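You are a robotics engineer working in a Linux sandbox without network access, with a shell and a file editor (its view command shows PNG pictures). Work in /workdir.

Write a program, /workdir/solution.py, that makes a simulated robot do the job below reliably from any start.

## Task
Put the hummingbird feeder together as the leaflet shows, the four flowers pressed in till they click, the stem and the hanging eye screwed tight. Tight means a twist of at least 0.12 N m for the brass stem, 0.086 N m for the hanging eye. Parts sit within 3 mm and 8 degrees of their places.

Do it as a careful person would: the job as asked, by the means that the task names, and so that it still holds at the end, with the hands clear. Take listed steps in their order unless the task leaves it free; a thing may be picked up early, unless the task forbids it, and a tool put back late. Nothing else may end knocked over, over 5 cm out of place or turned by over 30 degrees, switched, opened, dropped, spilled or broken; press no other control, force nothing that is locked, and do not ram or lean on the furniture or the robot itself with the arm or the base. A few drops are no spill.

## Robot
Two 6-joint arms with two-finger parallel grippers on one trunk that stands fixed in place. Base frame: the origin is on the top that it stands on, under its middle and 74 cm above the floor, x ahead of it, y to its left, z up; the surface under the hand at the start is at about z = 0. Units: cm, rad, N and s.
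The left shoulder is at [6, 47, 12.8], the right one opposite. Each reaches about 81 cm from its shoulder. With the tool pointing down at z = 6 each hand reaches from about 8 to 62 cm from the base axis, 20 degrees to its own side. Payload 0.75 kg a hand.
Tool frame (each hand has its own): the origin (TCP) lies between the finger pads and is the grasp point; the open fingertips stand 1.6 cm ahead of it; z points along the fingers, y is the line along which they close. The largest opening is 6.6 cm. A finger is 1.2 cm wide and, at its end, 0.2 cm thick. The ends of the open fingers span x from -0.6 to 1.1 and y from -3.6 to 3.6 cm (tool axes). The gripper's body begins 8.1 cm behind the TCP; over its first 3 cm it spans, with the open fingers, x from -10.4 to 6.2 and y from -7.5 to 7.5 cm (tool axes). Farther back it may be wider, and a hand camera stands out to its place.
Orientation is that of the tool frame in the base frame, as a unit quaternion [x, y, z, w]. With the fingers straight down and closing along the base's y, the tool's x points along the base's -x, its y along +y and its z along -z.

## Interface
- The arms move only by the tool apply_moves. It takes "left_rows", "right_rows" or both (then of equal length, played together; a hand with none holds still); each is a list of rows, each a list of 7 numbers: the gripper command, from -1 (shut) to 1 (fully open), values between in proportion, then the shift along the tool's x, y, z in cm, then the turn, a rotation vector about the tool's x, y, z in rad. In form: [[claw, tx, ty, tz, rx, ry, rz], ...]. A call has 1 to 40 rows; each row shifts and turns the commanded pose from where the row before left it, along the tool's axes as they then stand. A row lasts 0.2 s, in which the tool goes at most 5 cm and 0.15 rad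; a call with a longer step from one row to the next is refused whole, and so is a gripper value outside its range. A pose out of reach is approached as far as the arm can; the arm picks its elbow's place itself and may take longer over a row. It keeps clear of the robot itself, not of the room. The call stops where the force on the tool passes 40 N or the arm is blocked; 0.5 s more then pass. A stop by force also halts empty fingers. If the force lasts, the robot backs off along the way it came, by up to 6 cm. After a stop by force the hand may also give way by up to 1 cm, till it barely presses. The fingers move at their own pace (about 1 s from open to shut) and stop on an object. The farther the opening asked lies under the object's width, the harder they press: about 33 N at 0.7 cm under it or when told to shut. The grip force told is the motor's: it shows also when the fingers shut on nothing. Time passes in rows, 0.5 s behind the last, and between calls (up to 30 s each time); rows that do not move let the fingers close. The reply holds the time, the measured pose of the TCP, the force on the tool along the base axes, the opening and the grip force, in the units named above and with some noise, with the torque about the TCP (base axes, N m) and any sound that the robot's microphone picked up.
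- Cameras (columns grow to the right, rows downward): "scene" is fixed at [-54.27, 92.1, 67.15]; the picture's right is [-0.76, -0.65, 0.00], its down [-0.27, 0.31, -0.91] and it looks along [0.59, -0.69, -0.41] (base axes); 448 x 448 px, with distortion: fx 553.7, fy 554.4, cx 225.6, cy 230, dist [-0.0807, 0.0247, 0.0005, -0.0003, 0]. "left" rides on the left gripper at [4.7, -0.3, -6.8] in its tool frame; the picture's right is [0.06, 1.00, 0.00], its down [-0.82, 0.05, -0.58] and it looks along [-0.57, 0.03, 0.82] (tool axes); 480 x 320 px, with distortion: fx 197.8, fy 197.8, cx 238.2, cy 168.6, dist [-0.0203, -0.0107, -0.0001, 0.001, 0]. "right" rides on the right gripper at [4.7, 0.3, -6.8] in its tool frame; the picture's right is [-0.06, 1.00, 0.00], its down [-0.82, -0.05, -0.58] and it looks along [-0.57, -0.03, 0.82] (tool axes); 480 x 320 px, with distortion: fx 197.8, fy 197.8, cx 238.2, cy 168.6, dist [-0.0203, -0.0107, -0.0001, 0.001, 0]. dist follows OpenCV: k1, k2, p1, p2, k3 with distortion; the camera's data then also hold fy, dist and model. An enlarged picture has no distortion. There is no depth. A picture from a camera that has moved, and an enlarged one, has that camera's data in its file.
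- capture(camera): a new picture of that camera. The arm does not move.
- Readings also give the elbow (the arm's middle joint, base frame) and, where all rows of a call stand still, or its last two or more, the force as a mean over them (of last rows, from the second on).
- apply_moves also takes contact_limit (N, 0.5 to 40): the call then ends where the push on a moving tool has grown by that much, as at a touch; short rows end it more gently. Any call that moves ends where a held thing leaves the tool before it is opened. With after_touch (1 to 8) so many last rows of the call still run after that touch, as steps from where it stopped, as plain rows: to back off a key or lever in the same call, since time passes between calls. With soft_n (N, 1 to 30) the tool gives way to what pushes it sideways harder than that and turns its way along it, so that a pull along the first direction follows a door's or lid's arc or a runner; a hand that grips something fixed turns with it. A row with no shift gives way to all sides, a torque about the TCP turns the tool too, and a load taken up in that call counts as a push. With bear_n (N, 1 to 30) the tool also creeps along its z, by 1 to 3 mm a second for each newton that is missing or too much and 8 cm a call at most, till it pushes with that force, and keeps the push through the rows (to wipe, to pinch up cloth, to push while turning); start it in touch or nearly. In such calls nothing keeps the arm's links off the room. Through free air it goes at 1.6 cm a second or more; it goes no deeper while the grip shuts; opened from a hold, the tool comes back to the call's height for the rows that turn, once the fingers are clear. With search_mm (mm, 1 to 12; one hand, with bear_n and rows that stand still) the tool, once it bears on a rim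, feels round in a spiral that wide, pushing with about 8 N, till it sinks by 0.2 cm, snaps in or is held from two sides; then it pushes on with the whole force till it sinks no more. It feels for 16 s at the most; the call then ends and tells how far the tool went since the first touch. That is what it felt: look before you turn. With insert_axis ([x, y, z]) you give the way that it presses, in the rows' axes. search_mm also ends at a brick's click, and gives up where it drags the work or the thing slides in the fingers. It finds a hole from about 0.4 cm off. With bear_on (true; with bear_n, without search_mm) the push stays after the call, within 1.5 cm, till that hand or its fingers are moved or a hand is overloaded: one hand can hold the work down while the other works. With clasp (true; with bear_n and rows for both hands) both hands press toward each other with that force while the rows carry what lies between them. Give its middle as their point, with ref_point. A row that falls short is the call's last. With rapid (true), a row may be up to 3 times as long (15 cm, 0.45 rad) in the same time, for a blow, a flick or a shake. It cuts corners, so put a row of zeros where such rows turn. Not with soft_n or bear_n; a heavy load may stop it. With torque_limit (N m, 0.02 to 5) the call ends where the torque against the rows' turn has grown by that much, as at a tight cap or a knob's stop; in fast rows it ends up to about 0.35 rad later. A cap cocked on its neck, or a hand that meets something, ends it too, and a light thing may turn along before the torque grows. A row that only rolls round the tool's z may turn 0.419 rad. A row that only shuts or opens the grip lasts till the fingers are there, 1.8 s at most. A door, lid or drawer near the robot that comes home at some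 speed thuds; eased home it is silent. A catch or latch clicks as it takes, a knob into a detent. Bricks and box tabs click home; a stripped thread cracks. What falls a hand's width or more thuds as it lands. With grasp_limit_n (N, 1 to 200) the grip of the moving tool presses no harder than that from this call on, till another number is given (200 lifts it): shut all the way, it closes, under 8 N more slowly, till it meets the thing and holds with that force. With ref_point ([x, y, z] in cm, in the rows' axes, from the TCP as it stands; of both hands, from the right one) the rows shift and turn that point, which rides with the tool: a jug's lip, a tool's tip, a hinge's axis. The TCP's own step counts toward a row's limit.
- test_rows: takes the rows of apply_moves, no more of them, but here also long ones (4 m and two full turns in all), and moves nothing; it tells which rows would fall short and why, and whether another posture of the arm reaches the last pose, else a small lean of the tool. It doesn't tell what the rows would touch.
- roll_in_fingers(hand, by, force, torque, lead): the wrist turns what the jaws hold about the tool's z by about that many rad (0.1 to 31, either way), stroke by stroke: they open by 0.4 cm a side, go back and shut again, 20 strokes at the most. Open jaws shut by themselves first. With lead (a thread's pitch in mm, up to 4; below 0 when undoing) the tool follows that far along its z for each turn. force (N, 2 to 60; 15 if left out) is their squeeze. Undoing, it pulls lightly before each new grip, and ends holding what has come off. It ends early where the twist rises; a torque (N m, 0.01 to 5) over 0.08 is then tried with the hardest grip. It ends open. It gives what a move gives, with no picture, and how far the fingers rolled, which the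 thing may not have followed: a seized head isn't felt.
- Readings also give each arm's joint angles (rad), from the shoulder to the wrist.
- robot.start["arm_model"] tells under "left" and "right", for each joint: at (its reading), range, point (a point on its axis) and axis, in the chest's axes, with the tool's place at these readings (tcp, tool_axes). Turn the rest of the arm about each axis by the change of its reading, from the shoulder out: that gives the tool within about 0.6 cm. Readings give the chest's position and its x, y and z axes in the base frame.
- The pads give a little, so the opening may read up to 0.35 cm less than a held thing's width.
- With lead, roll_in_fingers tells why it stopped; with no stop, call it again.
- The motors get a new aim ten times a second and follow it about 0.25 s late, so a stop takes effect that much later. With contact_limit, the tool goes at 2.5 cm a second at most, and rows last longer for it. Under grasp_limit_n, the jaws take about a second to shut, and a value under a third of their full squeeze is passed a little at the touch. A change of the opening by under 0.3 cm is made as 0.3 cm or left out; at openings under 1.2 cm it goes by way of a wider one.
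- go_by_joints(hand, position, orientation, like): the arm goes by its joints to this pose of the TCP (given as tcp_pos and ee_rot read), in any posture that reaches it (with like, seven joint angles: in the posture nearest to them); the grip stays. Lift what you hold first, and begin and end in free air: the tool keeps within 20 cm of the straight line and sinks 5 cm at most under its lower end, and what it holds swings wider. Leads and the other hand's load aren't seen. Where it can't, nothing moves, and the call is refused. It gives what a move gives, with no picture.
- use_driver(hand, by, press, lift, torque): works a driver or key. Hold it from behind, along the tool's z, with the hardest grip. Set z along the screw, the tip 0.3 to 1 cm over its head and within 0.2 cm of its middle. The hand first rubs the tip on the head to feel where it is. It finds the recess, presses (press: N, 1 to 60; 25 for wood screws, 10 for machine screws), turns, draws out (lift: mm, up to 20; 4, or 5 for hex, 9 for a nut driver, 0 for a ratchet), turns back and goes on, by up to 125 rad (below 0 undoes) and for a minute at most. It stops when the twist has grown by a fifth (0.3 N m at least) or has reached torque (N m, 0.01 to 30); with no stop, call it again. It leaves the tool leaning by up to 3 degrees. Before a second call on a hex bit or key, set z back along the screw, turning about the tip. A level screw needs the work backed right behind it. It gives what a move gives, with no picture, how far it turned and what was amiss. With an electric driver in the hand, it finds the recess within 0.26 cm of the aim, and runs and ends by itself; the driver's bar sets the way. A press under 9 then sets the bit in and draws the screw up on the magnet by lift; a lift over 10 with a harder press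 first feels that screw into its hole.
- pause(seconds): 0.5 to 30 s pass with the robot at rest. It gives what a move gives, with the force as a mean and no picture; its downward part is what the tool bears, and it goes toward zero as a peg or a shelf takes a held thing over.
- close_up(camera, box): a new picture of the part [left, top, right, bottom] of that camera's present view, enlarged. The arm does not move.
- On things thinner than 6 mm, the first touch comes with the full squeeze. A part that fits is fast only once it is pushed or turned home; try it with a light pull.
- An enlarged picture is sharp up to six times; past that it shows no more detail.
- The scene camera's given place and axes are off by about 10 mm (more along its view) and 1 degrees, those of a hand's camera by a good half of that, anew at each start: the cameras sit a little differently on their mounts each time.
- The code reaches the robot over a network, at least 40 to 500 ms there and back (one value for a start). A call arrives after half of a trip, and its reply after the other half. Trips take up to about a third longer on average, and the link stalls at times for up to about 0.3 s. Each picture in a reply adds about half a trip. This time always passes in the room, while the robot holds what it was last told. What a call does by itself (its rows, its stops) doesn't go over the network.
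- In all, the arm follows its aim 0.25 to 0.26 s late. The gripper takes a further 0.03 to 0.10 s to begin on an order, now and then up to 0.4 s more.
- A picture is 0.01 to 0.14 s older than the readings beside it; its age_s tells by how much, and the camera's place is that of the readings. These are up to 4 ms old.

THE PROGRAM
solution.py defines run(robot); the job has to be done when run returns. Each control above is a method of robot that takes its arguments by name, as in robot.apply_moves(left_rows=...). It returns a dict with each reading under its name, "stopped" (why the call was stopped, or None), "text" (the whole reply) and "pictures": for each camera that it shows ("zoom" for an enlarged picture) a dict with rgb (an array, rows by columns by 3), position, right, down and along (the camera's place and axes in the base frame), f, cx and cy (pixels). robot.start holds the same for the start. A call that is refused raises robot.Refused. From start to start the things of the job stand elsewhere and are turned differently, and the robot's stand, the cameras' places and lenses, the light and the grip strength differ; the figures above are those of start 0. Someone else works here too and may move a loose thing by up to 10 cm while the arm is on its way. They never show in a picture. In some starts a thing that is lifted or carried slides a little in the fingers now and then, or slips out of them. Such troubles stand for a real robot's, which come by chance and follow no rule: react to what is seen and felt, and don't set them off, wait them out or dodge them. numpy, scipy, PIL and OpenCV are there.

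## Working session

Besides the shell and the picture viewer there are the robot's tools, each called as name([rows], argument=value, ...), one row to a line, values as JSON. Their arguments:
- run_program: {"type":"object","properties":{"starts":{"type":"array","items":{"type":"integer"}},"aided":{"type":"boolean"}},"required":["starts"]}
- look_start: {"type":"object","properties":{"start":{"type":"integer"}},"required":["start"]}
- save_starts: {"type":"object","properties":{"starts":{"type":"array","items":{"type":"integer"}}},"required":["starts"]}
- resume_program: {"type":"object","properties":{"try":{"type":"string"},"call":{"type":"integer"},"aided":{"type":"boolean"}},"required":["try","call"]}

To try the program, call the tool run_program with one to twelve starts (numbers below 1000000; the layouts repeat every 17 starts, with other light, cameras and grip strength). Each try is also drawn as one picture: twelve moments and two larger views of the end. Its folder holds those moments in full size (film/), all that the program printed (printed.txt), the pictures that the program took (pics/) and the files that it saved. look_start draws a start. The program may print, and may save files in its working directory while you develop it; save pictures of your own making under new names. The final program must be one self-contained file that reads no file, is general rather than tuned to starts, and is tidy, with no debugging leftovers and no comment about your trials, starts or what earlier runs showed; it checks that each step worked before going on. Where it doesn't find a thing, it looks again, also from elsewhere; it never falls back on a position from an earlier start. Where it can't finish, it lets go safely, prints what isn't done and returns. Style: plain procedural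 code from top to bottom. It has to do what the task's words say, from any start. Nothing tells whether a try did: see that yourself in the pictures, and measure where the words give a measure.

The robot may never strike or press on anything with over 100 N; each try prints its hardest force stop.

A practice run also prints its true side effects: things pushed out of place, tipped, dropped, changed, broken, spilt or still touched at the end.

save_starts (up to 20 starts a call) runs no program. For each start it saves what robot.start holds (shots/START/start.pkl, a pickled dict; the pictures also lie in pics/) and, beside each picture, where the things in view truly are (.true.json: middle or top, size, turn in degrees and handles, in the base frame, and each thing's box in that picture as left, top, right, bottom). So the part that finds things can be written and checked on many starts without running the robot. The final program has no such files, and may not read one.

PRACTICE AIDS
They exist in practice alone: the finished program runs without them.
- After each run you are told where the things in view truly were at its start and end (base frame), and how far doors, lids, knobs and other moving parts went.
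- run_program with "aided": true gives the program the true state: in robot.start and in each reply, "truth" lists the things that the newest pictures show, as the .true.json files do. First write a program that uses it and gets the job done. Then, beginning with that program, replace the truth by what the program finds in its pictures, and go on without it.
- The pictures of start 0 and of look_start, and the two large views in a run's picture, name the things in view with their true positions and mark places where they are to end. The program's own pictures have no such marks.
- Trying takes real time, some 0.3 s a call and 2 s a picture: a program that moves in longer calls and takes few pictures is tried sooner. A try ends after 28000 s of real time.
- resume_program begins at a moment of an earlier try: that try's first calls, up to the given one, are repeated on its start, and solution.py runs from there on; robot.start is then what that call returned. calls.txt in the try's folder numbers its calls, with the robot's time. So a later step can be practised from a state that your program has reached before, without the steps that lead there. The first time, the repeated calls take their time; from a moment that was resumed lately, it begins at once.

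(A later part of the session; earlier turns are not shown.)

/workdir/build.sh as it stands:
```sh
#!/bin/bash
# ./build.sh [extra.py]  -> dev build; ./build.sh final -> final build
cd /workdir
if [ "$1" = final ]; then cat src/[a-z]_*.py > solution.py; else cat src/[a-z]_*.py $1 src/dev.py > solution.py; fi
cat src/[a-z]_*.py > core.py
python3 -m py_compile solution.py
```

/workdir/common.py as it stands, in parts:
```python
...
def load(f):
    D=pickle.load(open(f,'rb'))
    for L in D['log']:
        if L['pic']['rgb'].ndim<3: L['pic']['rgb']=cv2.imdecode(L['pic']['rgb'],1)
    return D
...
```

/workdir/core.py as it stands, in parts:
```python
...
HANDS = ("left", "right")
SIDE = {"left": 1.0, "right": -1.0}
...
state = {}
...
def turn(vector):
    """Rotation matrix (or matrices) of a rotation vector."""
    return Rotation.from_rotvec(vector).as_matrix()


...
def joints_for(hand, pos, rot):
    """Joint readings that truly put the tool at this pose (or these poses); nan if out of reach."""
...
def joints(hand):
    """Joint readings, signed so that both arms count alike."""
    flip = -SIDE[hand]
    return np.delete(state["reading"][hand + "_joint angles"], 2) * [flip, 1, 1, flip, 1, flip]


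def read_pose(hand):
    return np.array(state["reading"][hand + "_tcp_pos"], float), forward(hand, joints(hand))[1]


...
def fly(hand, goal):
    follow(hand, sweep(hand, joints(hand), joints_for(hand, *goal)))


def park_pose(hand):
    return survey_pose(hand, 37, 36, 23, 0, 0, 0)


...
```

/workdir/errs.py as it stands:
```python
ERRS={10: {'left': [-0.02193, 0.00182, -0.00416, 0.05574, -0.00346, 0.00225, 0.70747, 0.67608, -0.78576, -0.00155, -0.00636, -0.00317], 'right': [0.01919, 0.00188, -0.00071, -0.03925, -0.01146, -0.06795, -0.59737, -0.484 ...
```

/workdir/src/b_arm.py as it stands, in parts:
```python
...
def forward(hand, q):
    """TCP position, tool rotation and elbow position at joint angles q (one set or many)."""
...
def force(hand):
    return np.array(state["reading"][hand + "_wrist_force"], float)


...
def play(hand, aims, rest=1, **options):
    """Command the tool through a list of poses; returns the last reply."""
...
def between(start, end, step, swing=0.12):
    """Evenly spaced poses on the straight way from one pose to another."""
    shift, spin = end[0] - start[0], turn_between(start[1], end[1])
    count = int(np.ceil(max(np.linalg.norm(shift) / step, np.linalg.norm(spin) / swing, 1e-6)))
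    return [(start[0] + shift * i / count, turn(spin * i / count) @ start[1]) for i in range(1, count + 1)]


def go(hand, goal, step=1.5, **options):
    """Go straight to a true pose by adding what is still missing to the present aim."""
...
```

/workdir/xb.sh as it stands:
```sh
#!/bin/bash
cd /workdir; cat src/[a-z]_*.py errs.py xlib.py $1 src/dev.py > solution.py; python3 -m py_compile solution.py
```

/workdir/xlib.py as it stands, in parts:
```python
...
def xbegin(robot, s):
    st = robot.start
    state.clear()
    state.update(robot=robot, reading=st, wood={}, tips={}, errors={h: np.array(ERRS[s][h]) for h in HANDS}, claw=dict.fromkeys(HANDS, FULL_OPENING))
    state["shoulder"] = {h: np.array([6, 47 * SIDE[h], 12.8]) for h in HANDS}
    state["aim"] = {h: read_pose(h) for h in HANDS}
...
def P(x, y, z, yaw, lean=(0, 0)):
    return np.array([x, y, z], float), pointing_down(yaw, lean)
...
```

```bash
cd /workdir && head -40 runs/017_start8/printed.txt | cut -c1-200
```

```text
stem [17.2, -0.6] y174 t0 z[4.9, 16.3] dish [17.2, -0.6] y83 t0 z[0.0, 5.9] cover [17.1, -0.5] y111 t0 z[2.1, 4.8]
[8] settled t=311.9 [16.94 -0.75 11.08] lean [0.11 0.06] F [ 0.8  0.3 -6.3] w 2.6 0.1 lag [-0.15  0.35  1.77] 
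[10] pressed t=314.3 [16.98 -0.5  11.12] lean [0.44 1.46] F [ 2.3 11.8  6.1] w 1.32 24.6 lag [-0.19  0.1   0.62] 
stem [17.2, -0.3] y174 t0 z[4.9, 16.3] dish [17.2, -0.3] y83 t0 z[0.0, 5.9] cover [17.2, -0.3] y111 t0 z[2.1, 4.8]
-0.702 0.015 0.03 [ -4.7 -16.1  -6.3] 1.32 stem [17.1, -0.3] y77 t1 z[5.1, 16.6] dish [17.0, -0.1] y15 t1 z[0.1, 6.4] 43.0 False
-0.595 0.009 0.05 [ 0.  -3.2 -0.6] 1.32 stem [17.2, -0.2] y71 t2 z[5.1, 16.6] dish [17.1, 0.0] y9 t2 z[0.1, 6.4] 37.0 False
-0.499 0.012 0.03 [-1.  -5.7 -2.5] 1.32 stem [17.1, -0.2] y66 t2 z[5.1, 16.6] dish [17.1, 0.0] y4 t2 z[0.0, 6.4] 32.0 False
-0.398 0.011 0.04 [ -3.9 -13.4  -3.8] 1.32 stem [17.1, -0.2] y60 t2 z[5.1, 16.6] dish [17.1, 0.0] y-2 t2 z[0.1, 6.5] 26.0 False
-0.298 0.012 0.04 [-0.5 -6.1 -2.1] 1.32 stem [17.1, -0.2] y54 t2 z[5.1, 16.6] dish [17.1, 0.0] y-8 t2 z[0.0, 6.5] 20.0 False
-0.197 0.011 0.0 [ 0.2 -2.6 -0.2] 1.32 stem [17.1, -0.2] y48 t2 z[5.1, 16.6] dish [17.1, 0.1] y-13 t2 z[0.0, 6.5] 15.0 False
-0.099 0.01 0.06 [-2.2 -9.8 -2.7] 1.32 stem [17.1, -0.2] y43 t2 z[5.1, 16.6] dish [17.1, 0.0] y-19 t2 z[0.0, 6.5] 9.0 False
0.003 0.009 0.0 [-1.4 -5.9 -2. ] 1.32 stem [17.1, -0.1] y37 t2 z[5.0, 16.6] dish [17.1, 0.1] y-25 t2 z[-0.1, 6.5] 3.0 False
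0.098 0.012 0.01 [-1.7 -5.6 -1.8] 1.32 stem [17.1, -0.1] y31 t2 z[5.0, 16.6] dish [17.0, 0.1] y-31 t2 z[-0.1, 6.5] -2.0 False
0.199 0.012 0.04 [1.2 1.4 0.8] 1.32 stem [17.1, -0.1] y25 t2 z[5.0, 16.5] dish [17.1, 0.2] y-36 t2 z[-0.1, 6.4] -8.0 False
0.291 0.016 0.03 [-0.1 -2.  -0.3] 1.32 stem [17.1, -0.2] y20 t2 z[5.0, 16.5] dish [17.1, 0.0] y-42 t2 z[-0.1, 6.4] -14.0 False
0.393 0.016 0.01 [1.3 5.9 3.2] 1.32 stem [17.2, -0.1] y14 t1 z[5.0, 16.5] dish [17.3, 0.1] y-46 t1 z[-0.1, 6.3] -17.0 False
0.489 0.018 0.04 [-0.2  3.1 -0.4] 1.32 stem [17.1, -0.2] y9 t1 z[5.0, 16.4] dish [17.1, 0.0] y-51 t1 z[-0.1, 6.2] -23.0 False
0.592 0.016 0.04 [1.4 4.5 1.5] 1.32 stem [17.2, -0.1] y3 t1 z[5.0, 16.4] dish [17.2, 0.0] y-52 t1 z[-0.1, 6.2] -24.0 False
0.696 0.01 0.04 [ 0.7  0.2 -2. ] 1.32 stem [17.2, -0.2] y-3 t1 z[5.0, 16.4] dish [17.2, -0.1] y-52 t1 z[0.0, 6.1] -24.0 False
0.785 0.021 0.08 [0.9 2.2 0.4] 1.32 stem [17.2, -0.1] y-8 t1 z[4.9, 16.4] dish [17.2, 0.0] y-53 t1 z[0.0, 6.1] -25.0 False
0.887 0.018 0.06 [-1.3 -0.6 -0.4] 1.32 stem [17.2, -0.1] y-14 t1 z[4.9, 16.4] dish [17.2, 0.0] y-53 t1 z[0.0, 6.1] -25.0 False
0.984 0.019 0.06 [0.2 2.6 0.8] 1.32 stem [17.2, -0.1] y-20 t1 z[4.9, 16.3] dish [17.2, 0.0] y-53 t1 z[0.0, 6.1] -25.0 False
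1.08 0.024 0.06 [2.5 8.7 2.7] 1.32 stem [17.2, -0.1] y-25 t0 z[4.9, 16.3] dish [17.2, 0.0] y-53 t0 z[0.0, 6.0] -25.0 False
1.187 0.016 0.04 [ 1.2  2.1 -1.2] 1.32 stem [17.2, -0.1] y-31 t0 z[4.9, 16.3] dish [17.2, -0.1] y-56 t0 z[0.0, 6.0] -28.0 False
1.29 0.017 0.08 [1.9 4.5 0.3] 1.32 stem [17.2, -0.1] y-37 t0 z[4.9, 16.3] dish [17.2, -0.1] y-57 t0 z[0.0, 6.0] -29.0 False
1.389 0.017 0.08 [0.7 1.9 0.5] 1.32 stem [17.2, -0.1] y-43 t0 z[4.9, 16.3] dish [17.2, -0.1] y-57 t0 z[0.0, 5.9] -29.0 False
1.484 0.022 0.07 [-0.5 -1.  -2.1] 1.32 stem [17.2, -0.1] y-48 t0 z[4.9, 16.3] dish [17.2, -0.1] y-57 t0 z[0.0, 5.9] -29.0 False
1.583 0.021 0.1 [-0.1 -0.3 -1.2] 1.32 stem [17.2, -0.1] y-54 t0 z[4.9, 16.3] dish [17.2, 0.0] y-57 t0 z[0.0, 5.9] -29.0 False
1.688 0.016 0.04 [0.7 4.6 0.7] 1.32 stem [17.2, 0.0] y-60 t0 z[4.9, 16.3] dish [17.2, 0.0] y-57 t0 z[0.0, 5.9] -29.0 False
1.789 0.017 0.05 [ 3.  12.7  4.6] 1.32 stem [17.2, 0.0] y-66 t0 z[4.9, 16.3] dish [17.2, 0.0] y-57 t0 z[0.0, 5.9] -29.0 False
1.885 0.018 0.08 [-0.4  0.  -2.3] 1.32 stem [17.2, 0.0] y-72 t0 z[4.9, 16.3] dish [17.2, 0.0] y-57 t0 z[0.0, 5.9] -29.0 False
1.986 0.02 0.03 [ 3.3 11.8  4.9] 1.32 stem [17.2, 0.0] y-77 t0 z[4.9, 16.3] dish [17.2, 0.0] y-57 t0 z[0.0, 5.9] -29.0 False
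2.089 0.016 0.01 [ 3.2 12.1  3.8] 1.32 stem [17.2, 0.0] y-83 t0 z[4.9, 16.3] dish [17.2, 0.0] y-58 t0 z[0.0, 5.9] -29.0 False
2.192 0.014 0.04 [ 4.1 14.5  7. ] 1.32 stem [17.2, 0.0] y-89 t0 z[4.9, 16.3] dish [17.2, 0.0] y-58 t0 z[0.0, 5.9] -29.0 False
[-0.4, 0.17, 0.05] [ 4.2 11.8  4.2]
[-0.34, 0.19, 0.03] [ 2.8 10.5  3.5]
[-0.28, 0.19, 0.02] [3.  8.9 3. ]
clock: 383.5
left_tcp_pos: [37.27, 35.77, 23.1]
left_ee_rot: [0.018, 1.0, -0.012, 0.008]
```

```bash
cd /workdir && ./build.sh >/dev/null && cat > lag.py <<'E'
import pickle,sys
from core import *
np.set_printoptions(precision=2, suppress=True, linewidth=200)
def series(files):
    D=pickle.load(open(files[0],'rb'));st=D['start']
    state.update(reading=st,errors={h:np.zeros(12) for h in HANDS},shoulder={h:np.array([6,47*SIDE[h],12.8]) for h in HANDS})
    aim={h:read_pose(h) for h in HANDS};out={h:[] for h in HANDS};qp={h:joints(h) for h in HANDS}
    log=sum([pickle.load(open(f,'rb'))['log'] for f in files],[])
    for n,(name,kw,r) in enumerate(log):
        if name!='apply_moves':continue
        state['reading']=r
        for h in HANDS:
            if h+'_rows' not in kw: continue
            p,R=aim[h];c0=joints_for(h,p,R);cl=c0
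            for row in kw[h+'_rows']:
                if np.abs(row[1:]).max()>0: cl=joints_for(h,p,R)
                p=p+R@row[1:4];R=R@turn(row[4:])
            aim[h]=p,R
            if r['stopped']: aim[h]=read_pose(h);continue
            c=joints_for(h,p,R);q=joints(h)
            out[h].append((n+1,c-c0,c-cl,q-qp[h],c-q,q,np.array(r[h+'_wrist_force'])));qp[h]=q
    return out
if __name__=='__main__':
    o=series(sys.argv[2:])
    for n,dc,dl,dq,lag,q,F in o[sys.argv[1]]:
        f=lambda v:' '.join('%5.0f'%x for x in np.clip(v*1000,-999,999))
        print('%3d dc'%n,f(dc),'| dq',f(dq),'| lag',f(lag),'| q',q[1:3],F)
E
python3 lag.py right runs/010_start8/log.pkl runs/011_start8/log.pkl | head -90
```

```text
  2 dc   -14   -75   170     9  -126    38 | dq   -12   -52   161     5  -119    29 | lag    -1   -25    11     4    -8     9 | q [-0.07  1.67] [13.1  5.1  5.2]
  3 dc   909   721  -737     0    16  -291 | dq   909   700  -726    -8    14  -277 | lag    -1    -4     1    12    -6    -5 | q [0.63 0.94] [ -6.2 -20.4  -5. ]
  4 dc     0     0     0     0     0     0 | dq     0     0     0     0    -2    -4 | lag    -1    -4     1    12    -4    -1 | q [0.63 0.94] [ 0.4 -0.7  3.6]
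  5 dc    -0    14   155    12  -177    -2 | dq     2    15   138     5  -166     0 | lag    -4    -5    18    19   -15    -3 | q [0.64 1.08] [0.9 2.5 4.7]
  6 dc    -3     1    14     7   -10    -0 | dq    -2     0    16     9   -14     0 | lag    -4    -4    16    16   -11    -3 | q [0.64 1.09] [0.4 3.3 5.4]
  7 dc    -1     2    -6    -2     8    -1 | dq    -3     0     3     0     0     0 | lag    -3    -2     8    14    -4    -4 | q [0.64 1.1 ] [0.9 4.8 4.7]
  8 dc     3     3   -11    -2     9     0 | dq     0     2     0    -2     4    -1 | lag    -0    -1    -3    13     1    -3 | q [0.64 1.1 ] [ -5.1 -18.2  -1.7]
  9 dc     2     0    -8    -0     2     1 | dq     1     4   -14     0    12     0 | lag     1    -5     2    13    -8    -2 | q [0.65 1.08] [-2.4 -8.9 -0.1]
 12 dc     0    37    93     0  -137    -2 | dq     0    34    80    -4  -131     0 | lag     1    -2    15    17   -15    -4 | q [0.68 1.16] [1.  2.9 4.9]
 13 dc    -1     3     9     4    -2    -1 | dq     0     0    20     4   -17     0 | lag     0     0     4    17    -0    -6 | q [0.68 1.18] [-0.1  1.6  3.6]
 14 dc    -0     2    -9    -0    14    -1 | dq     0     4    -2     0    14     0 | lag     0    -2    -2    16    -0    -6 | q [0.69 1.18] [ -5.  -16.4  -1.1]
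 15 dc    -1    -0    -9    -0     0    -1 | dq     0     3   -16     0     8     0 | lag    -0    -5     4    16    -8    -8 | q [0.69 1.16] [ -6.1 -13.9   0.8]
 16 dc     0     0     0     0     0     0 | dq     0     0    -2     0     0     0 | lag    -0    -5     6    16    -8    -8 | q [0.69 1.16] [ -5.1 -13.6   0.8]
 19 dc    -0   -30   -53    -0    83     1 | dq     0     0   -41     0    75     0 | lag    -0   -35    -5    16    -1    -6 | q [0.69 1.12] [-1.5 -4.7 -7. ]
 22 dc    87  -213   301    -4  -126    86 | dq    88  -204   282     0  -115    85 | lag    -1   -44    13    12   -12    -5 | q [0.48 1.4 ] [ 4.9 18.1 -2. ]
 23 dc     1    19    61    -0   -80     2 | dq     0     0    63     0   -82     0 | lag    -1   -25    11    12    -9    -3 | q [0.48 1.47] [ 3.4 11.9  1.1]
 24 dc     0    21    -5    -0     4     3 | dq     0     0     5    -2    -5     0 | lag    -1    -3     1    14    -1    -1 | q [0.48 1.47] [1.2 6.1 2.3]
 25 dc    -0    21   -10     2     8     2 | dq     0    14     0     0     5     5 | lag    -1     4    -9    15     2    -3 | q [0.5  1.47] [ -3.8 -14.2  -1.3]
 26 dc    -0     8   -10     2     2    -3 | dq     0     9    -8     0     0     2 | lag    -1     3   -11    17     5    -8 | q [0.51 1.46] [ -1.7 -15.   -1.9]
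 27 dc    -1    11    11     2   -22    -6 | dq    -2    14     0     5   -10   -12 | lag     0    -0     0    14    -8    -2 | q [0.52 1.46] [-2.1 -7.5  3.2]
 28 dc     0     0     0     0     0     0 | dq     0     0     0     0    -7     0 | lag     0    -0     0    14    -1    -2 | q [0.52 1.46] [-0.5  0.4  3.7]
 29 dc    -0   -96  -192    -1   288     5 | dq     2   -58  -182    -1   282     3 | lag    -2   -39   -10    13     6     0 | q [0.46 1.28] [ 1.1  0.3 -7.2]
 32 dc  -994  -523   405   -15   121   208 | dq  -993  -541   389    -2   126   203 | lag    -3   -21     6    -0     1     5 | q [-0.08  1.67] [12.   5.1  3.7]
102 dc   504   615  -690     0    75   304 | dq   502   595  -689    -7    82   312 | lag    -1    -1     6     7    -6    -3 | q [0.52 0.98] [-12.3 -14.5  -6.7]
103 dc     0     0     0     0     0     0 | dq     4     0    -2    -2     0     2 | lag    -5    -1     8     9    -6    -5 | q [0.52 0.98] [-2.6 -3.2  1.3]
104 dc    -4    60   308     9  -367    -6 | dq    -6    53   300     5  -359    -5 | lag    -3     6    15    13   -15    -6 | q [0.57 1.28] [0.5 1.9 5. ]
105 dc     0     5    13     4   -12    -1 | dq     0     5    18     4   -18    -2 | lag    -3     6    10    12    -8    -5 | q [0.58 1.3 ] [2.  3.2 4.9]
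106 dc     0    -2     0    -0     4     2 | dq     0     0     0     0     0     0 | lag    -2     4    10    12    -4    -3 | q [0.58 1.3 ] [1.6 1.2 4.7]
107 dc     0    -2    -2    -0     6     2 | dq    -1     0     0     5     2    -2 | lag    -1     2     8     7    -1     1 | q [0.58 1.3 ] [-1.1 -2.1  3. ]
108 dc     2    -0    -5    -5     5     5 | dq     0     0    -2    -3    10     0 | lag     1     1     5     4    -6     5 | q [0.58 1.29] [ -9.5 -10.3  -0.6]
109 dc     3    -0    -4    -2    -5     5 | dq     3     2    -7    -4    -1    13 | lag     0    -1     8     6    -9    -3 | q [0.58 1.29] [-3.  -3.3  2.3]
110 dc    -2    -3     8     2    -7    -9 | dq     0     0     4    -3    -7    -4 | lag    -1    -4    12    11    -9    -8 | q [0.58 1.29] [3.5 4.6 3.5]
111 dc    -2    -5     7     5    -1    -5 | dq     0     0     7     7    -6    -9 | lag    -3   -10    12     8    -4    -4 | q [0.58 1.3 ] [5.9 6.6 2.7]
112 dc    -1    -4    -4    -2     7     4 | dq     0     0     1    -4     2     6 | lag    -4   -13     8    10     1    -6 | q [0.58 1.3 ] [ 1.1  1.4 -0.8]
115 dc    -1    34    39     2   -76    -2 | dq    -2    19    32     0   -66     0 | lag    -3     2    14    12   -10    -8 | q [0.6  1.33] [2.4 1.5 5.4]
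116 dc    -0    16     7     2   -11    -3 | dq     0    17     5     4    -7     0 | lag    -3     0    17    10   -14   -11 | q [0.61 1.34] [-2.2 -1.6  4.1]
117 dc    -0    -2     1    -2    -3    -3 | dq     0     2     3    -4    -9    -6 | lag    -3    -4    15    11    -8    -8 | q [0.62 1.34] [3.7 3.8 4.3]
118 dc    -0    -2    -3     2     6     3 | dq     0     0     2     0     2     0 | lag    -4    -6    10    13    -4    -4 | q [0.62 1.34] [-2.7 -2.7 -0.2]
119 dc    -0    -4    -3     2     3     3 | dq     0     0     0     7     2     0 | lag    -4   -10     7     8    -3    -1 | q [0.62 1.34] [-2.2 -2.  -0.7]
120 dc     1    -4    -3    -5     1     4 | dq    -1     0     0    -3     0     7 | lag    -2   -14     4     5    -2    -4 | q [0.62 1.34] [3.1 3.7 0.3]
121 dc     2    -3    -4    -2     2    -2 | dq     0     0     0    -4     3    -1 | lag     0   -17     1     7    -3    -5 | q [0.62 1.34] [-3.3 -5.3 -2.2]
122 dc     1    -3    -4     2    -2    -2 | dq     1     0    -3     0     2     0 | lag     0   -20    -0     9    -7    -8 | q [0.62 1.34] [-1.7 -2.1 -1.9]
123 dc    -0    -4     2     2    -5    -3 | dq     2    -2    -2     2    -7    -7 | lag    -2   -22     4     9    -5    -4 | q [0.61 1.34] [ 1.7  1.1 -2. ]
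124 dc     0     0     0     0     0     0 | dq     0     0     0     0     0     0 | lag    -2   -22     4     9    -5    -4 | q [0.61 1.34] [-1.5  0.1  0.1]
127 dc    -0   -81  -377    -1   458     4 | dq    -2   -68  -384     0   461     1 | lag    -0   -35    10     8    -8    -1 | q [0.55 0.95] [-2.7 -3.6 -7.5]
130 dc   398  -171   305    -8  -107  -298 | dq   400  -167   302   -10  -107  -296 | lag    -2   -39    13    10    -8    -3 | q [0.38 1.25] [ 6.4 18.7  3.1]
131 dc    -3    33   277    11  -344    -7 | dq     0    -2   270     6  -338    -2 | lag    -5    -3    20    14   -14    -7 | q [0.38 1.52] [0.5 3.  5.4]
132 dc    -3    44    -9     3     1    -1 | dq    -3    38    11     6   -11    -2 | lag    -5     3     0    12    -1    -7 | q [0.41 1.54] [-2.2 -4.7  2.5]
133 dc     2     4   -16    -2    11     2 | dq     0     9   -16     0    11     0 | lag    -3    -2     0     9    -2    -4 | q [0.42 1.52] [ -4.7 -14.7  -1. ]
134 dc     2    -4    -1    -2    -2     2 | dq     0     0    -2    -6    -2     2 | lag    -1    -6     2    13    -1    -4 | q [0.42 1.52] [ -3.6 -10.8  -1.1]
135 dc     1    -3    -1     4     2    -1 | dq     1     0     0     0     3     0 | lag    -2    -9     1    17    -2    -5 | q [0.42 1.52] [ -3.2 -10.1  -0.9]
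136 dc    -0    -4     1     4    -2    -1 | dq     0     0    -1     2     0     0 | lag    -2   -12     3    18    -5    -6 | q [0.42 1.52] [ 0.3 -0.3  0. ]
139 dc     0     4     5     0    -8    -0 | dq     0     0     0     0    -7     0 | lag    -2    -9     8    18    -6    -6 | q [0.42 1.52] [0.4 2.2 1.8]
140 dc     0     4     5     0    -8    -0 | dq     0     0     3     0    -8     0 | lag    -2    -5    10    18    -6    -6 | q [0.42 1.52] [1.  5.7 3. ]
141 dc     0     4     5     0    -8    -0 | dq     0     0     5     0   -11     0 | lag    -2    -1    10    19    -4    -6 | q [0.42 1.52] [0.9 4.2 4. ]
142 dc     0     4     5     0    -8    -0 | dq     0     2     4     0    -7     0 | lag    -2     0    10    19    -5    -6 | q [0.43 1.53] [-0.2  3.   4.6]
143 dc     0     4     4     0    -8    -0 | dq     0     2     5     0    -5     0 | lag    -2     2     9    19    -8    -7 | q [0.43 1.53] [ 0.3 -0.1  4.4]
144 dc     0     4     4     0    -8    -0 | dq     0     1     5     0    -9     0 | lag    -2     5     9    19    -8    -7 | q [0.43 1.54] [0.  2.  5.1]
145 dc     0     4     4     0    -8    -0 | dq     0     2     2     0    -5     0 | lag    -2     7    11    19   -11    -7 | q [0.43 1.54] [0.6 2.2 9.9]
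146 dc     0     4     4     0    -8    -0 | dq     0     7     7     2   -14     0 | lag    -2     5     8    17    -5    -7 | q [0.44 1.55] [0.2 1.9 5. ]
147 dc     0     4     4     0    -8    -0 | dq     0     0     4     0    -7     0 | lag    -2     9     8    17    -6    -7 | q [0.44 1.55] [1.4 3.5 8.2]
148 dc     0     4     4     0    -8    -0 | dq     0     2     1     0    -3     0 | lag    -2    11    11    17   -12    -8 | q [0.44 1.55] [ 0.2  0.2 11.3]
149 dc     0     4     4     0    -8    -0 | dq     0     0     2     0    -9     0 | lag    -2    15    13    17   -11    -8 | q [0.44 1.55] [ 1.8  1.6 15.7]
150 dc     0     4     4     0    -8    -0 | dq    -1     2     5    -2    -7     0 | lag    -1    18    11    19   -12    -8 | q [0.44 1.56] [ 1.1  1.7 18.2]
153 dc     0     0     0     0     0     0 | dq     0     0     0     4     0    -5 | lag    -1    18    11    15   -12    -3 | q [0.44 1.56] [-1.1 -2.2 14.5]
154 dc     0  -120  -262    -2   382     7 | dq     1   -63  -249     0   373     5 | lag    -2   -40    -2    13    -2    -2 | q [0.38 1.31] [ 1.1  1.3 -6.7]
157 dc  -460   -32     8   -16    34   999 | dq  -455   -37     5    -9    33   999 | lag    -6   -35     2     7    -2     0 | q [0.34 1.32] [ 4.1  4.4 -5.4]
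158 dc     0     0     0     0     0     0 | dq     0     0     0     0     0     0 | lag    -6   -35     2     7    -2     0 | q [0.34 1.32] [ 3.9  3.1 -4.6]
159 dc    -5    54   280     7  -368    -1 | dq    -7    18   260     7  -354     0 | lag    -5     1    21     7   -15    -1 | q [0.36 1.58] [1.2 0.3 4.5]
160 dc     2    47     1    -1    -7     1 | dq     0    41     9    -4   -14     2 | lag    -3     8    14    11    -9    -2 | q [0.4  1.58] [1.9 0.6 4.4]
161 dc     0     4    -5     4     7    -2 | dq     0     4     0     4     0     0 | lag    -3     7     8    10    -2    -4 | q [0.41 1.58] [-3.8 -3.6  2.2]
162 dc     1     0    -6    -0     7    -2 | dq     0     0     0     3     4    -2 | lag    -2     8     2     7     1    -4 | q [0.41 1.58] [-4.3 -5.   1.1]
163 dc     1     0    -6    -3     3     0 | dq     0     2     0     0     5     0 | lag    -1     6    -3     3    -1    -4 | q [0.41 1.58] [ -9.7 -10.7  -0.5]
164 dc     1    -1    -3    -3    -5     0 | dq     0     0    -5    -3     0     0 | lag    -0     5    -1     3    -6    -3 | q [0.41 1.58] [-9.6 -9.7 -1.6]
165 dc     1    -1     2    -0    -5     0 | dq     0     0    -2    -2     0     0 | lag     1     3     3     5   -11    -3 | q [0.41 1.58] [-7.2 -8.1  0.7]
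166 dc     1    -1     1     2    -3     0 | dq     2     0     0     0     0     2 | lag    -1     2     4     6   -14    -5 | q [0.41 1.58] [-8.8 -9.4  0.1]
169 dc    -1    44    43     2   -90    -3 | dq     0    38    36     0   -93     0 | lag    -2     8    12     8   -11    -8 | q [0.45 1.61] [1.3 1.8 6.5]
170 dc    -1     6     6     2     4    -2 | dq     0     5     7     4    -3    -2 | lag    -3     9    11     6    -4    -7 | q [0.45 1.62] [1.8 0.8 4.1]
171 dc    -1     2    -3    -2     9     0 | dq     0     4     0    -6    10     0 | lag    -5     7     7     9    -5    -7 | q [0.45 1.62] [-6.1 -6.1  2.1]
172 dc    -0    -2    -5     4     1     1 | dq    -2     2     0     9     4    -5 | lag    -3     3     2     4    -8    -1 | q [0.46 1.62] [-8.5 -8.3  0.3]
173 dc     2    -5    -2    -5    -6     7 | dq     0     0    -5    -9    -9    12 | lag    -1    -2     5     8    -5    -7 | q [0.46 1.62] [2.2 1.2 0.9]
174 dc     0    -4     1     4     4    -7 | dq     0     0     0     0     7    -5 | lag    -1    -6     7    11    -7    -9 | q [0.46 1.62] [-2.8 -2.7 -0.5]
175 dc    -0    -5     3     4    -3    -3 | dq     0     0     0     2     0     0 | lag    -1   -11     9    13   -11   -12 | q [0.46 1.62] [-3.  -3.2 -0.2]
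176 dc    -0    -5     3     2    -4    -3 | dq     0     0     0     5    -7    -9 | lag    -2   -15    12    10    -8    -6 | q [0.46 1.62] [7.3 6.7 0.3]
177 dc     0    -5     2    -3     4     7 | dq     0     0     5     0     0     6 | lag    -2   -20     9     6    -4    -5 | q [0.46 1.62] [ 6.9  6.1 -1.8]
178 dc     0     0     0     0     0     0 | dq     2     0     0    -1     0     0 | lag    -4   -20     9     7    -4    -5 | q [0.46 1.62] [6.1 4.7 0.5]
181 dc    -0  -139  -317    -1   456     4 | dq     1  -124  -310     0   456     5 | lag    -5   -35     3     6    -4    -6 | q [0.33 1.31] [ 1.   1.  -7.4]
184 dc   514   324  -505    -9   191  -986 | dq   514   302  -520   -14   204  -983 | lag    -4   -13    18    12   -17    -9 | q [0.63 0.79] [ -5.8 -21.7  -7.8]
185 dc    -3    14   358    12  -383   -13 | dq    -2     7   350     5  -384   -14 | lag    -6    -6    25    19   -15    -7 | q [0.64 1.14] [0.1 3.3 5.7]
186 dc    -1     6     5     7     5     6 | dq    -2     3    11     7    -4     0 | lag    -5    -4    19    18    -6    -1 | q [0.64 1.15] [0.3 2.6 5.3]
```

```bash
cd /workdir && cat > x7.py <<'E'
def lagq(h):
    e = state['errors'][h][:6]; p, R = state['aim'][h]
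    return joints_for(h, p, R) + e - joints(h)
def f(v): return ' '.join('%5.0f' % x for x in np.clip(v * 1000, -999, 999))
def cmdq(h, q, rest=1, step=1.0):
    return play(h, between(state['aim'][h], forward(h, q)[:2], step), rest=rest)
def run(robot):
    xbegin(robot, 10)
    for h in HANDS: fly(h, park_pose(h))
    for h in HANDS:
        fly(h, P(24, 3 * SIDE[h], 20, -1.2 * SIDE[h])); print(h, 'flown', f(lagq(h)))
        go(h, P(24, 3 * SIDE[h], 12, -1.2 * SIDE[h])); print('down', f(lagq(h)))
        for i in range(4):
            play(h, [], rest=1); print('rest', f(lagq(h)), force(h))
        for j in range(6):
            for sg in (1, -1):
                out = []
                for i in range(14 if j == 1 else 9):
                    q0 = joints(h); c = q0 + lagq(h); c[j] += 0.004 * sg
                    cmdq(h, c); d = (joints(h) - q0) * 1000
                    out.append('%.0f/%.0f%s' % (lagq(h)[j] * 1000, d[j], '*' * int(np.abs(np.delete(d, j)).max() > 2.5)))
                print('j', j, sg, ' '.join(out))
        fly(h, P(24, 8 * SIDE[h], 22, -1.2 * SIDE[h])); fly(h, park_pose(h))
E
./xb.sh x7.py
```

```text
(no output)
```

run_program(starts=[10], aided=true)

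```text
start 10: the program ran to its end; ended at 362 s after 254 calls; force stops 0; side effects: none; picture: runs/018_start10/film.png
truly, at the start (base frame, cm): nectar dish middle [28.5, 10.6, 3.0], turned 154.0 degrees; feeder cover middle [31.3, 41.4, 1.4], turned -100.0 degrees; ant moat middle [43.1, 6.4, 1.0], turned 172.0 degrees; feeder flower middle [26.2, -4.5, 1.1], turned -30.0 degrees; feeder flower middle [13.8, -19.8, 1.1], turned -19.0 degrees; feeder flower middle [44.3, -10.6, 1.1], turned -151.0 degrees; feeder flower middle [35.3, -3.6, 1.1], turned -101.0 degrees; brass stem middle [31.1, -15.7, 7.3], turned 95.0 degrees; hanging eye middle [15.2, -0.8, 0.7], turned 180.0 degrees; small drying block middle [28.7, -20.0, 1.3], turned -85.0 degrees; feeder leaflet middle [60.4, 3.8, 13.3], turned -96.0 degrees
truly, at the end (base frame, cm): nectar dish middle [23.1, 8.6, 3.0], turned 155.0 degrees; feeder cover middle [31.3, 41.4, 1.4], turned -100.0 degrees; ant moat middle [43.1, 6.4, 1.0], turned 172.0 degrees; feeder flower middle [26.2, -4.5, 1.1], turned -30.0 degrees; feeder flower middle [13.8, -19.8, 1.1], turned -19.0 degrees; feeder flower middle [44.3, -10.6, 1.1], turned -151.0 degrees; feeder flower middle [35.3, -3.6, 1.1], turned -101.0 degrees; brass stem middle [31.1, -15.7, 7.3], turned 95.0 degrees; hanging eye middle [15.2, -0.8, 0.7], turned 180.0 degrees; small drying block middle [28.7, -20.0, 1.3], turned -85.0 degrees; feeder leaflet middle [60.4, 3.8, 13.3], turned -96.0 degrees
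left flown    -4     0     1    -5     0     3
down    -1     5    13    -9    -7     0
rest    -1     5    13    -9    -7     0 [ 2.4 -2.5  5.5]
rest     1     5    11    -9    -7     0 [ 2.2 -2.2  4.9]
rest     1     3    11    -9    -7     0 [ 1.2 -1.7  5.2]
rest     1     3    11    -9    -7     0 [ 1.2 -0.6  3.7]
j 0 1 5/0 4/5 4/4* 3/5* 5/2* 2/7* 5/1 7/2 2/9
j 0 -1 -2/0 -1/-5 -1/-4 -3/-2 -4/-3 -1/-7 -1/-4 -4/-1 -4/-4
j 1 1 2/0 6/0* 4/6* 5/3 5/4 6/3 5/5 3/6 6/1 5/5 0/9* 2/2 4/2* 1/7
j 1 -1 -4/1 -8/0 -12/0* -16/0 -20/0 -23/-1 -27/0 -31/0 -33/-2 -33/-4* -36/-1 -34/-6* -37/-1 -37/-4
j 2 1 13/0 9/8* 13/0 10/7 12/2 11/5 13/2 13/4 16/1
j 2 -1 12/0 8/0 5/-1 1/0 6/-9* 4/-2* 0/0* -2/-2 2/-8
j 3 1 -8/5 -4/0 -7/7 -3/0 -6/7 -9/7 -5/0 -8/7* -4/0
j 3 -1 -8/0 -12/0 -9/-7 -13/0 -10/-7 -14/0 -11/-7 -6/-9 -10/0
j 4 1 -1/5* 3/0 7/0 1/10* 5/0 -0/9 2/2 6/0 5/5*
j 4 -1 -1/2 2/-7 -2/0 -4/-2 -6/-2 -10/0 -0/-14 -4/0 -5/-3
j 5 1 6/0 3/7* 7/0 7/4 11/0 3/12* 7/0 8/3 12/0
j 5 -1 8/0 4/0 0/0 3/-7 -1/0 -2/-3* 1/-7 -3/0 2/-9
right flown    -1     9    -6     4    -1    -2
down    -1     9    12     7    -6     3
rest    -1     9    12     7    -6     3 [0.6 2.5 4.2]
rest    -1     9    10     7    -6     3 [-0.1  1.6  5. ]
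rest    -1     9    10     7    -6     3 [-0.7  1.5  4.6]
rest    -1     9    10     7    -6     3 [-0.6  0.1  4. ]
j 0 1 3/0 3/4* 0/7 -1/5 0/3* 0/4 1/3 -1/6 0/3
j 0 -1 -4/0 -5/-3* -3/-6* -2/-5* -4/-2* -3/-5 -4/-3 -4/-4 -5/-3
j 1 1 8/0* 10/2 11/3 13/2 14/3 12/6* 13/3 12/5 14/2 9/9* 13/0 7/10* 11/0 13/2
j 1 -1 9/0 5/0* -1/2 -5/0* -9/0 -11/-2 -15/0 -19/0 -23/0 -27/0 -29/-2 -33/0 -35/-2* -29/-10*
j 2 1 7/4 11/0 7/8 11/0 11/4 10/5 14/0 7/11 10/1
j 2 -1 6/0 2/0* -1/-1 2/-7 -0/-2* -2/-2 1/-7* -0/-3 -4/0*
j 3 1 11/0 14/1* 12/6 15/1 10/9* 14/0 9/9* 11/2 15/0
j 3 -1 11/0 7/0 3/0* 5/-6 1/0 4/-7* -0/0 1/-5 4/-7
j 4 1 6/0 5/5* 9/0 1/12 5/0 9/0 3/10 7/0 4/7
j 4 -1 -2/2 -4/-2 -8/0 -2/-10 -4/-2 -8/0 -10/-2 -6/-8 -8/-2
j 5 1 1/0 -3/8 1/0 -2/7* 2/0 -1/7 3/0 1/6 4/1
j 5 -1 0/0 -4/0 2/-10* -2/0 -6/0 -8/-2* -12/0 0/-16* -4/0
real 269 cpu 1
```

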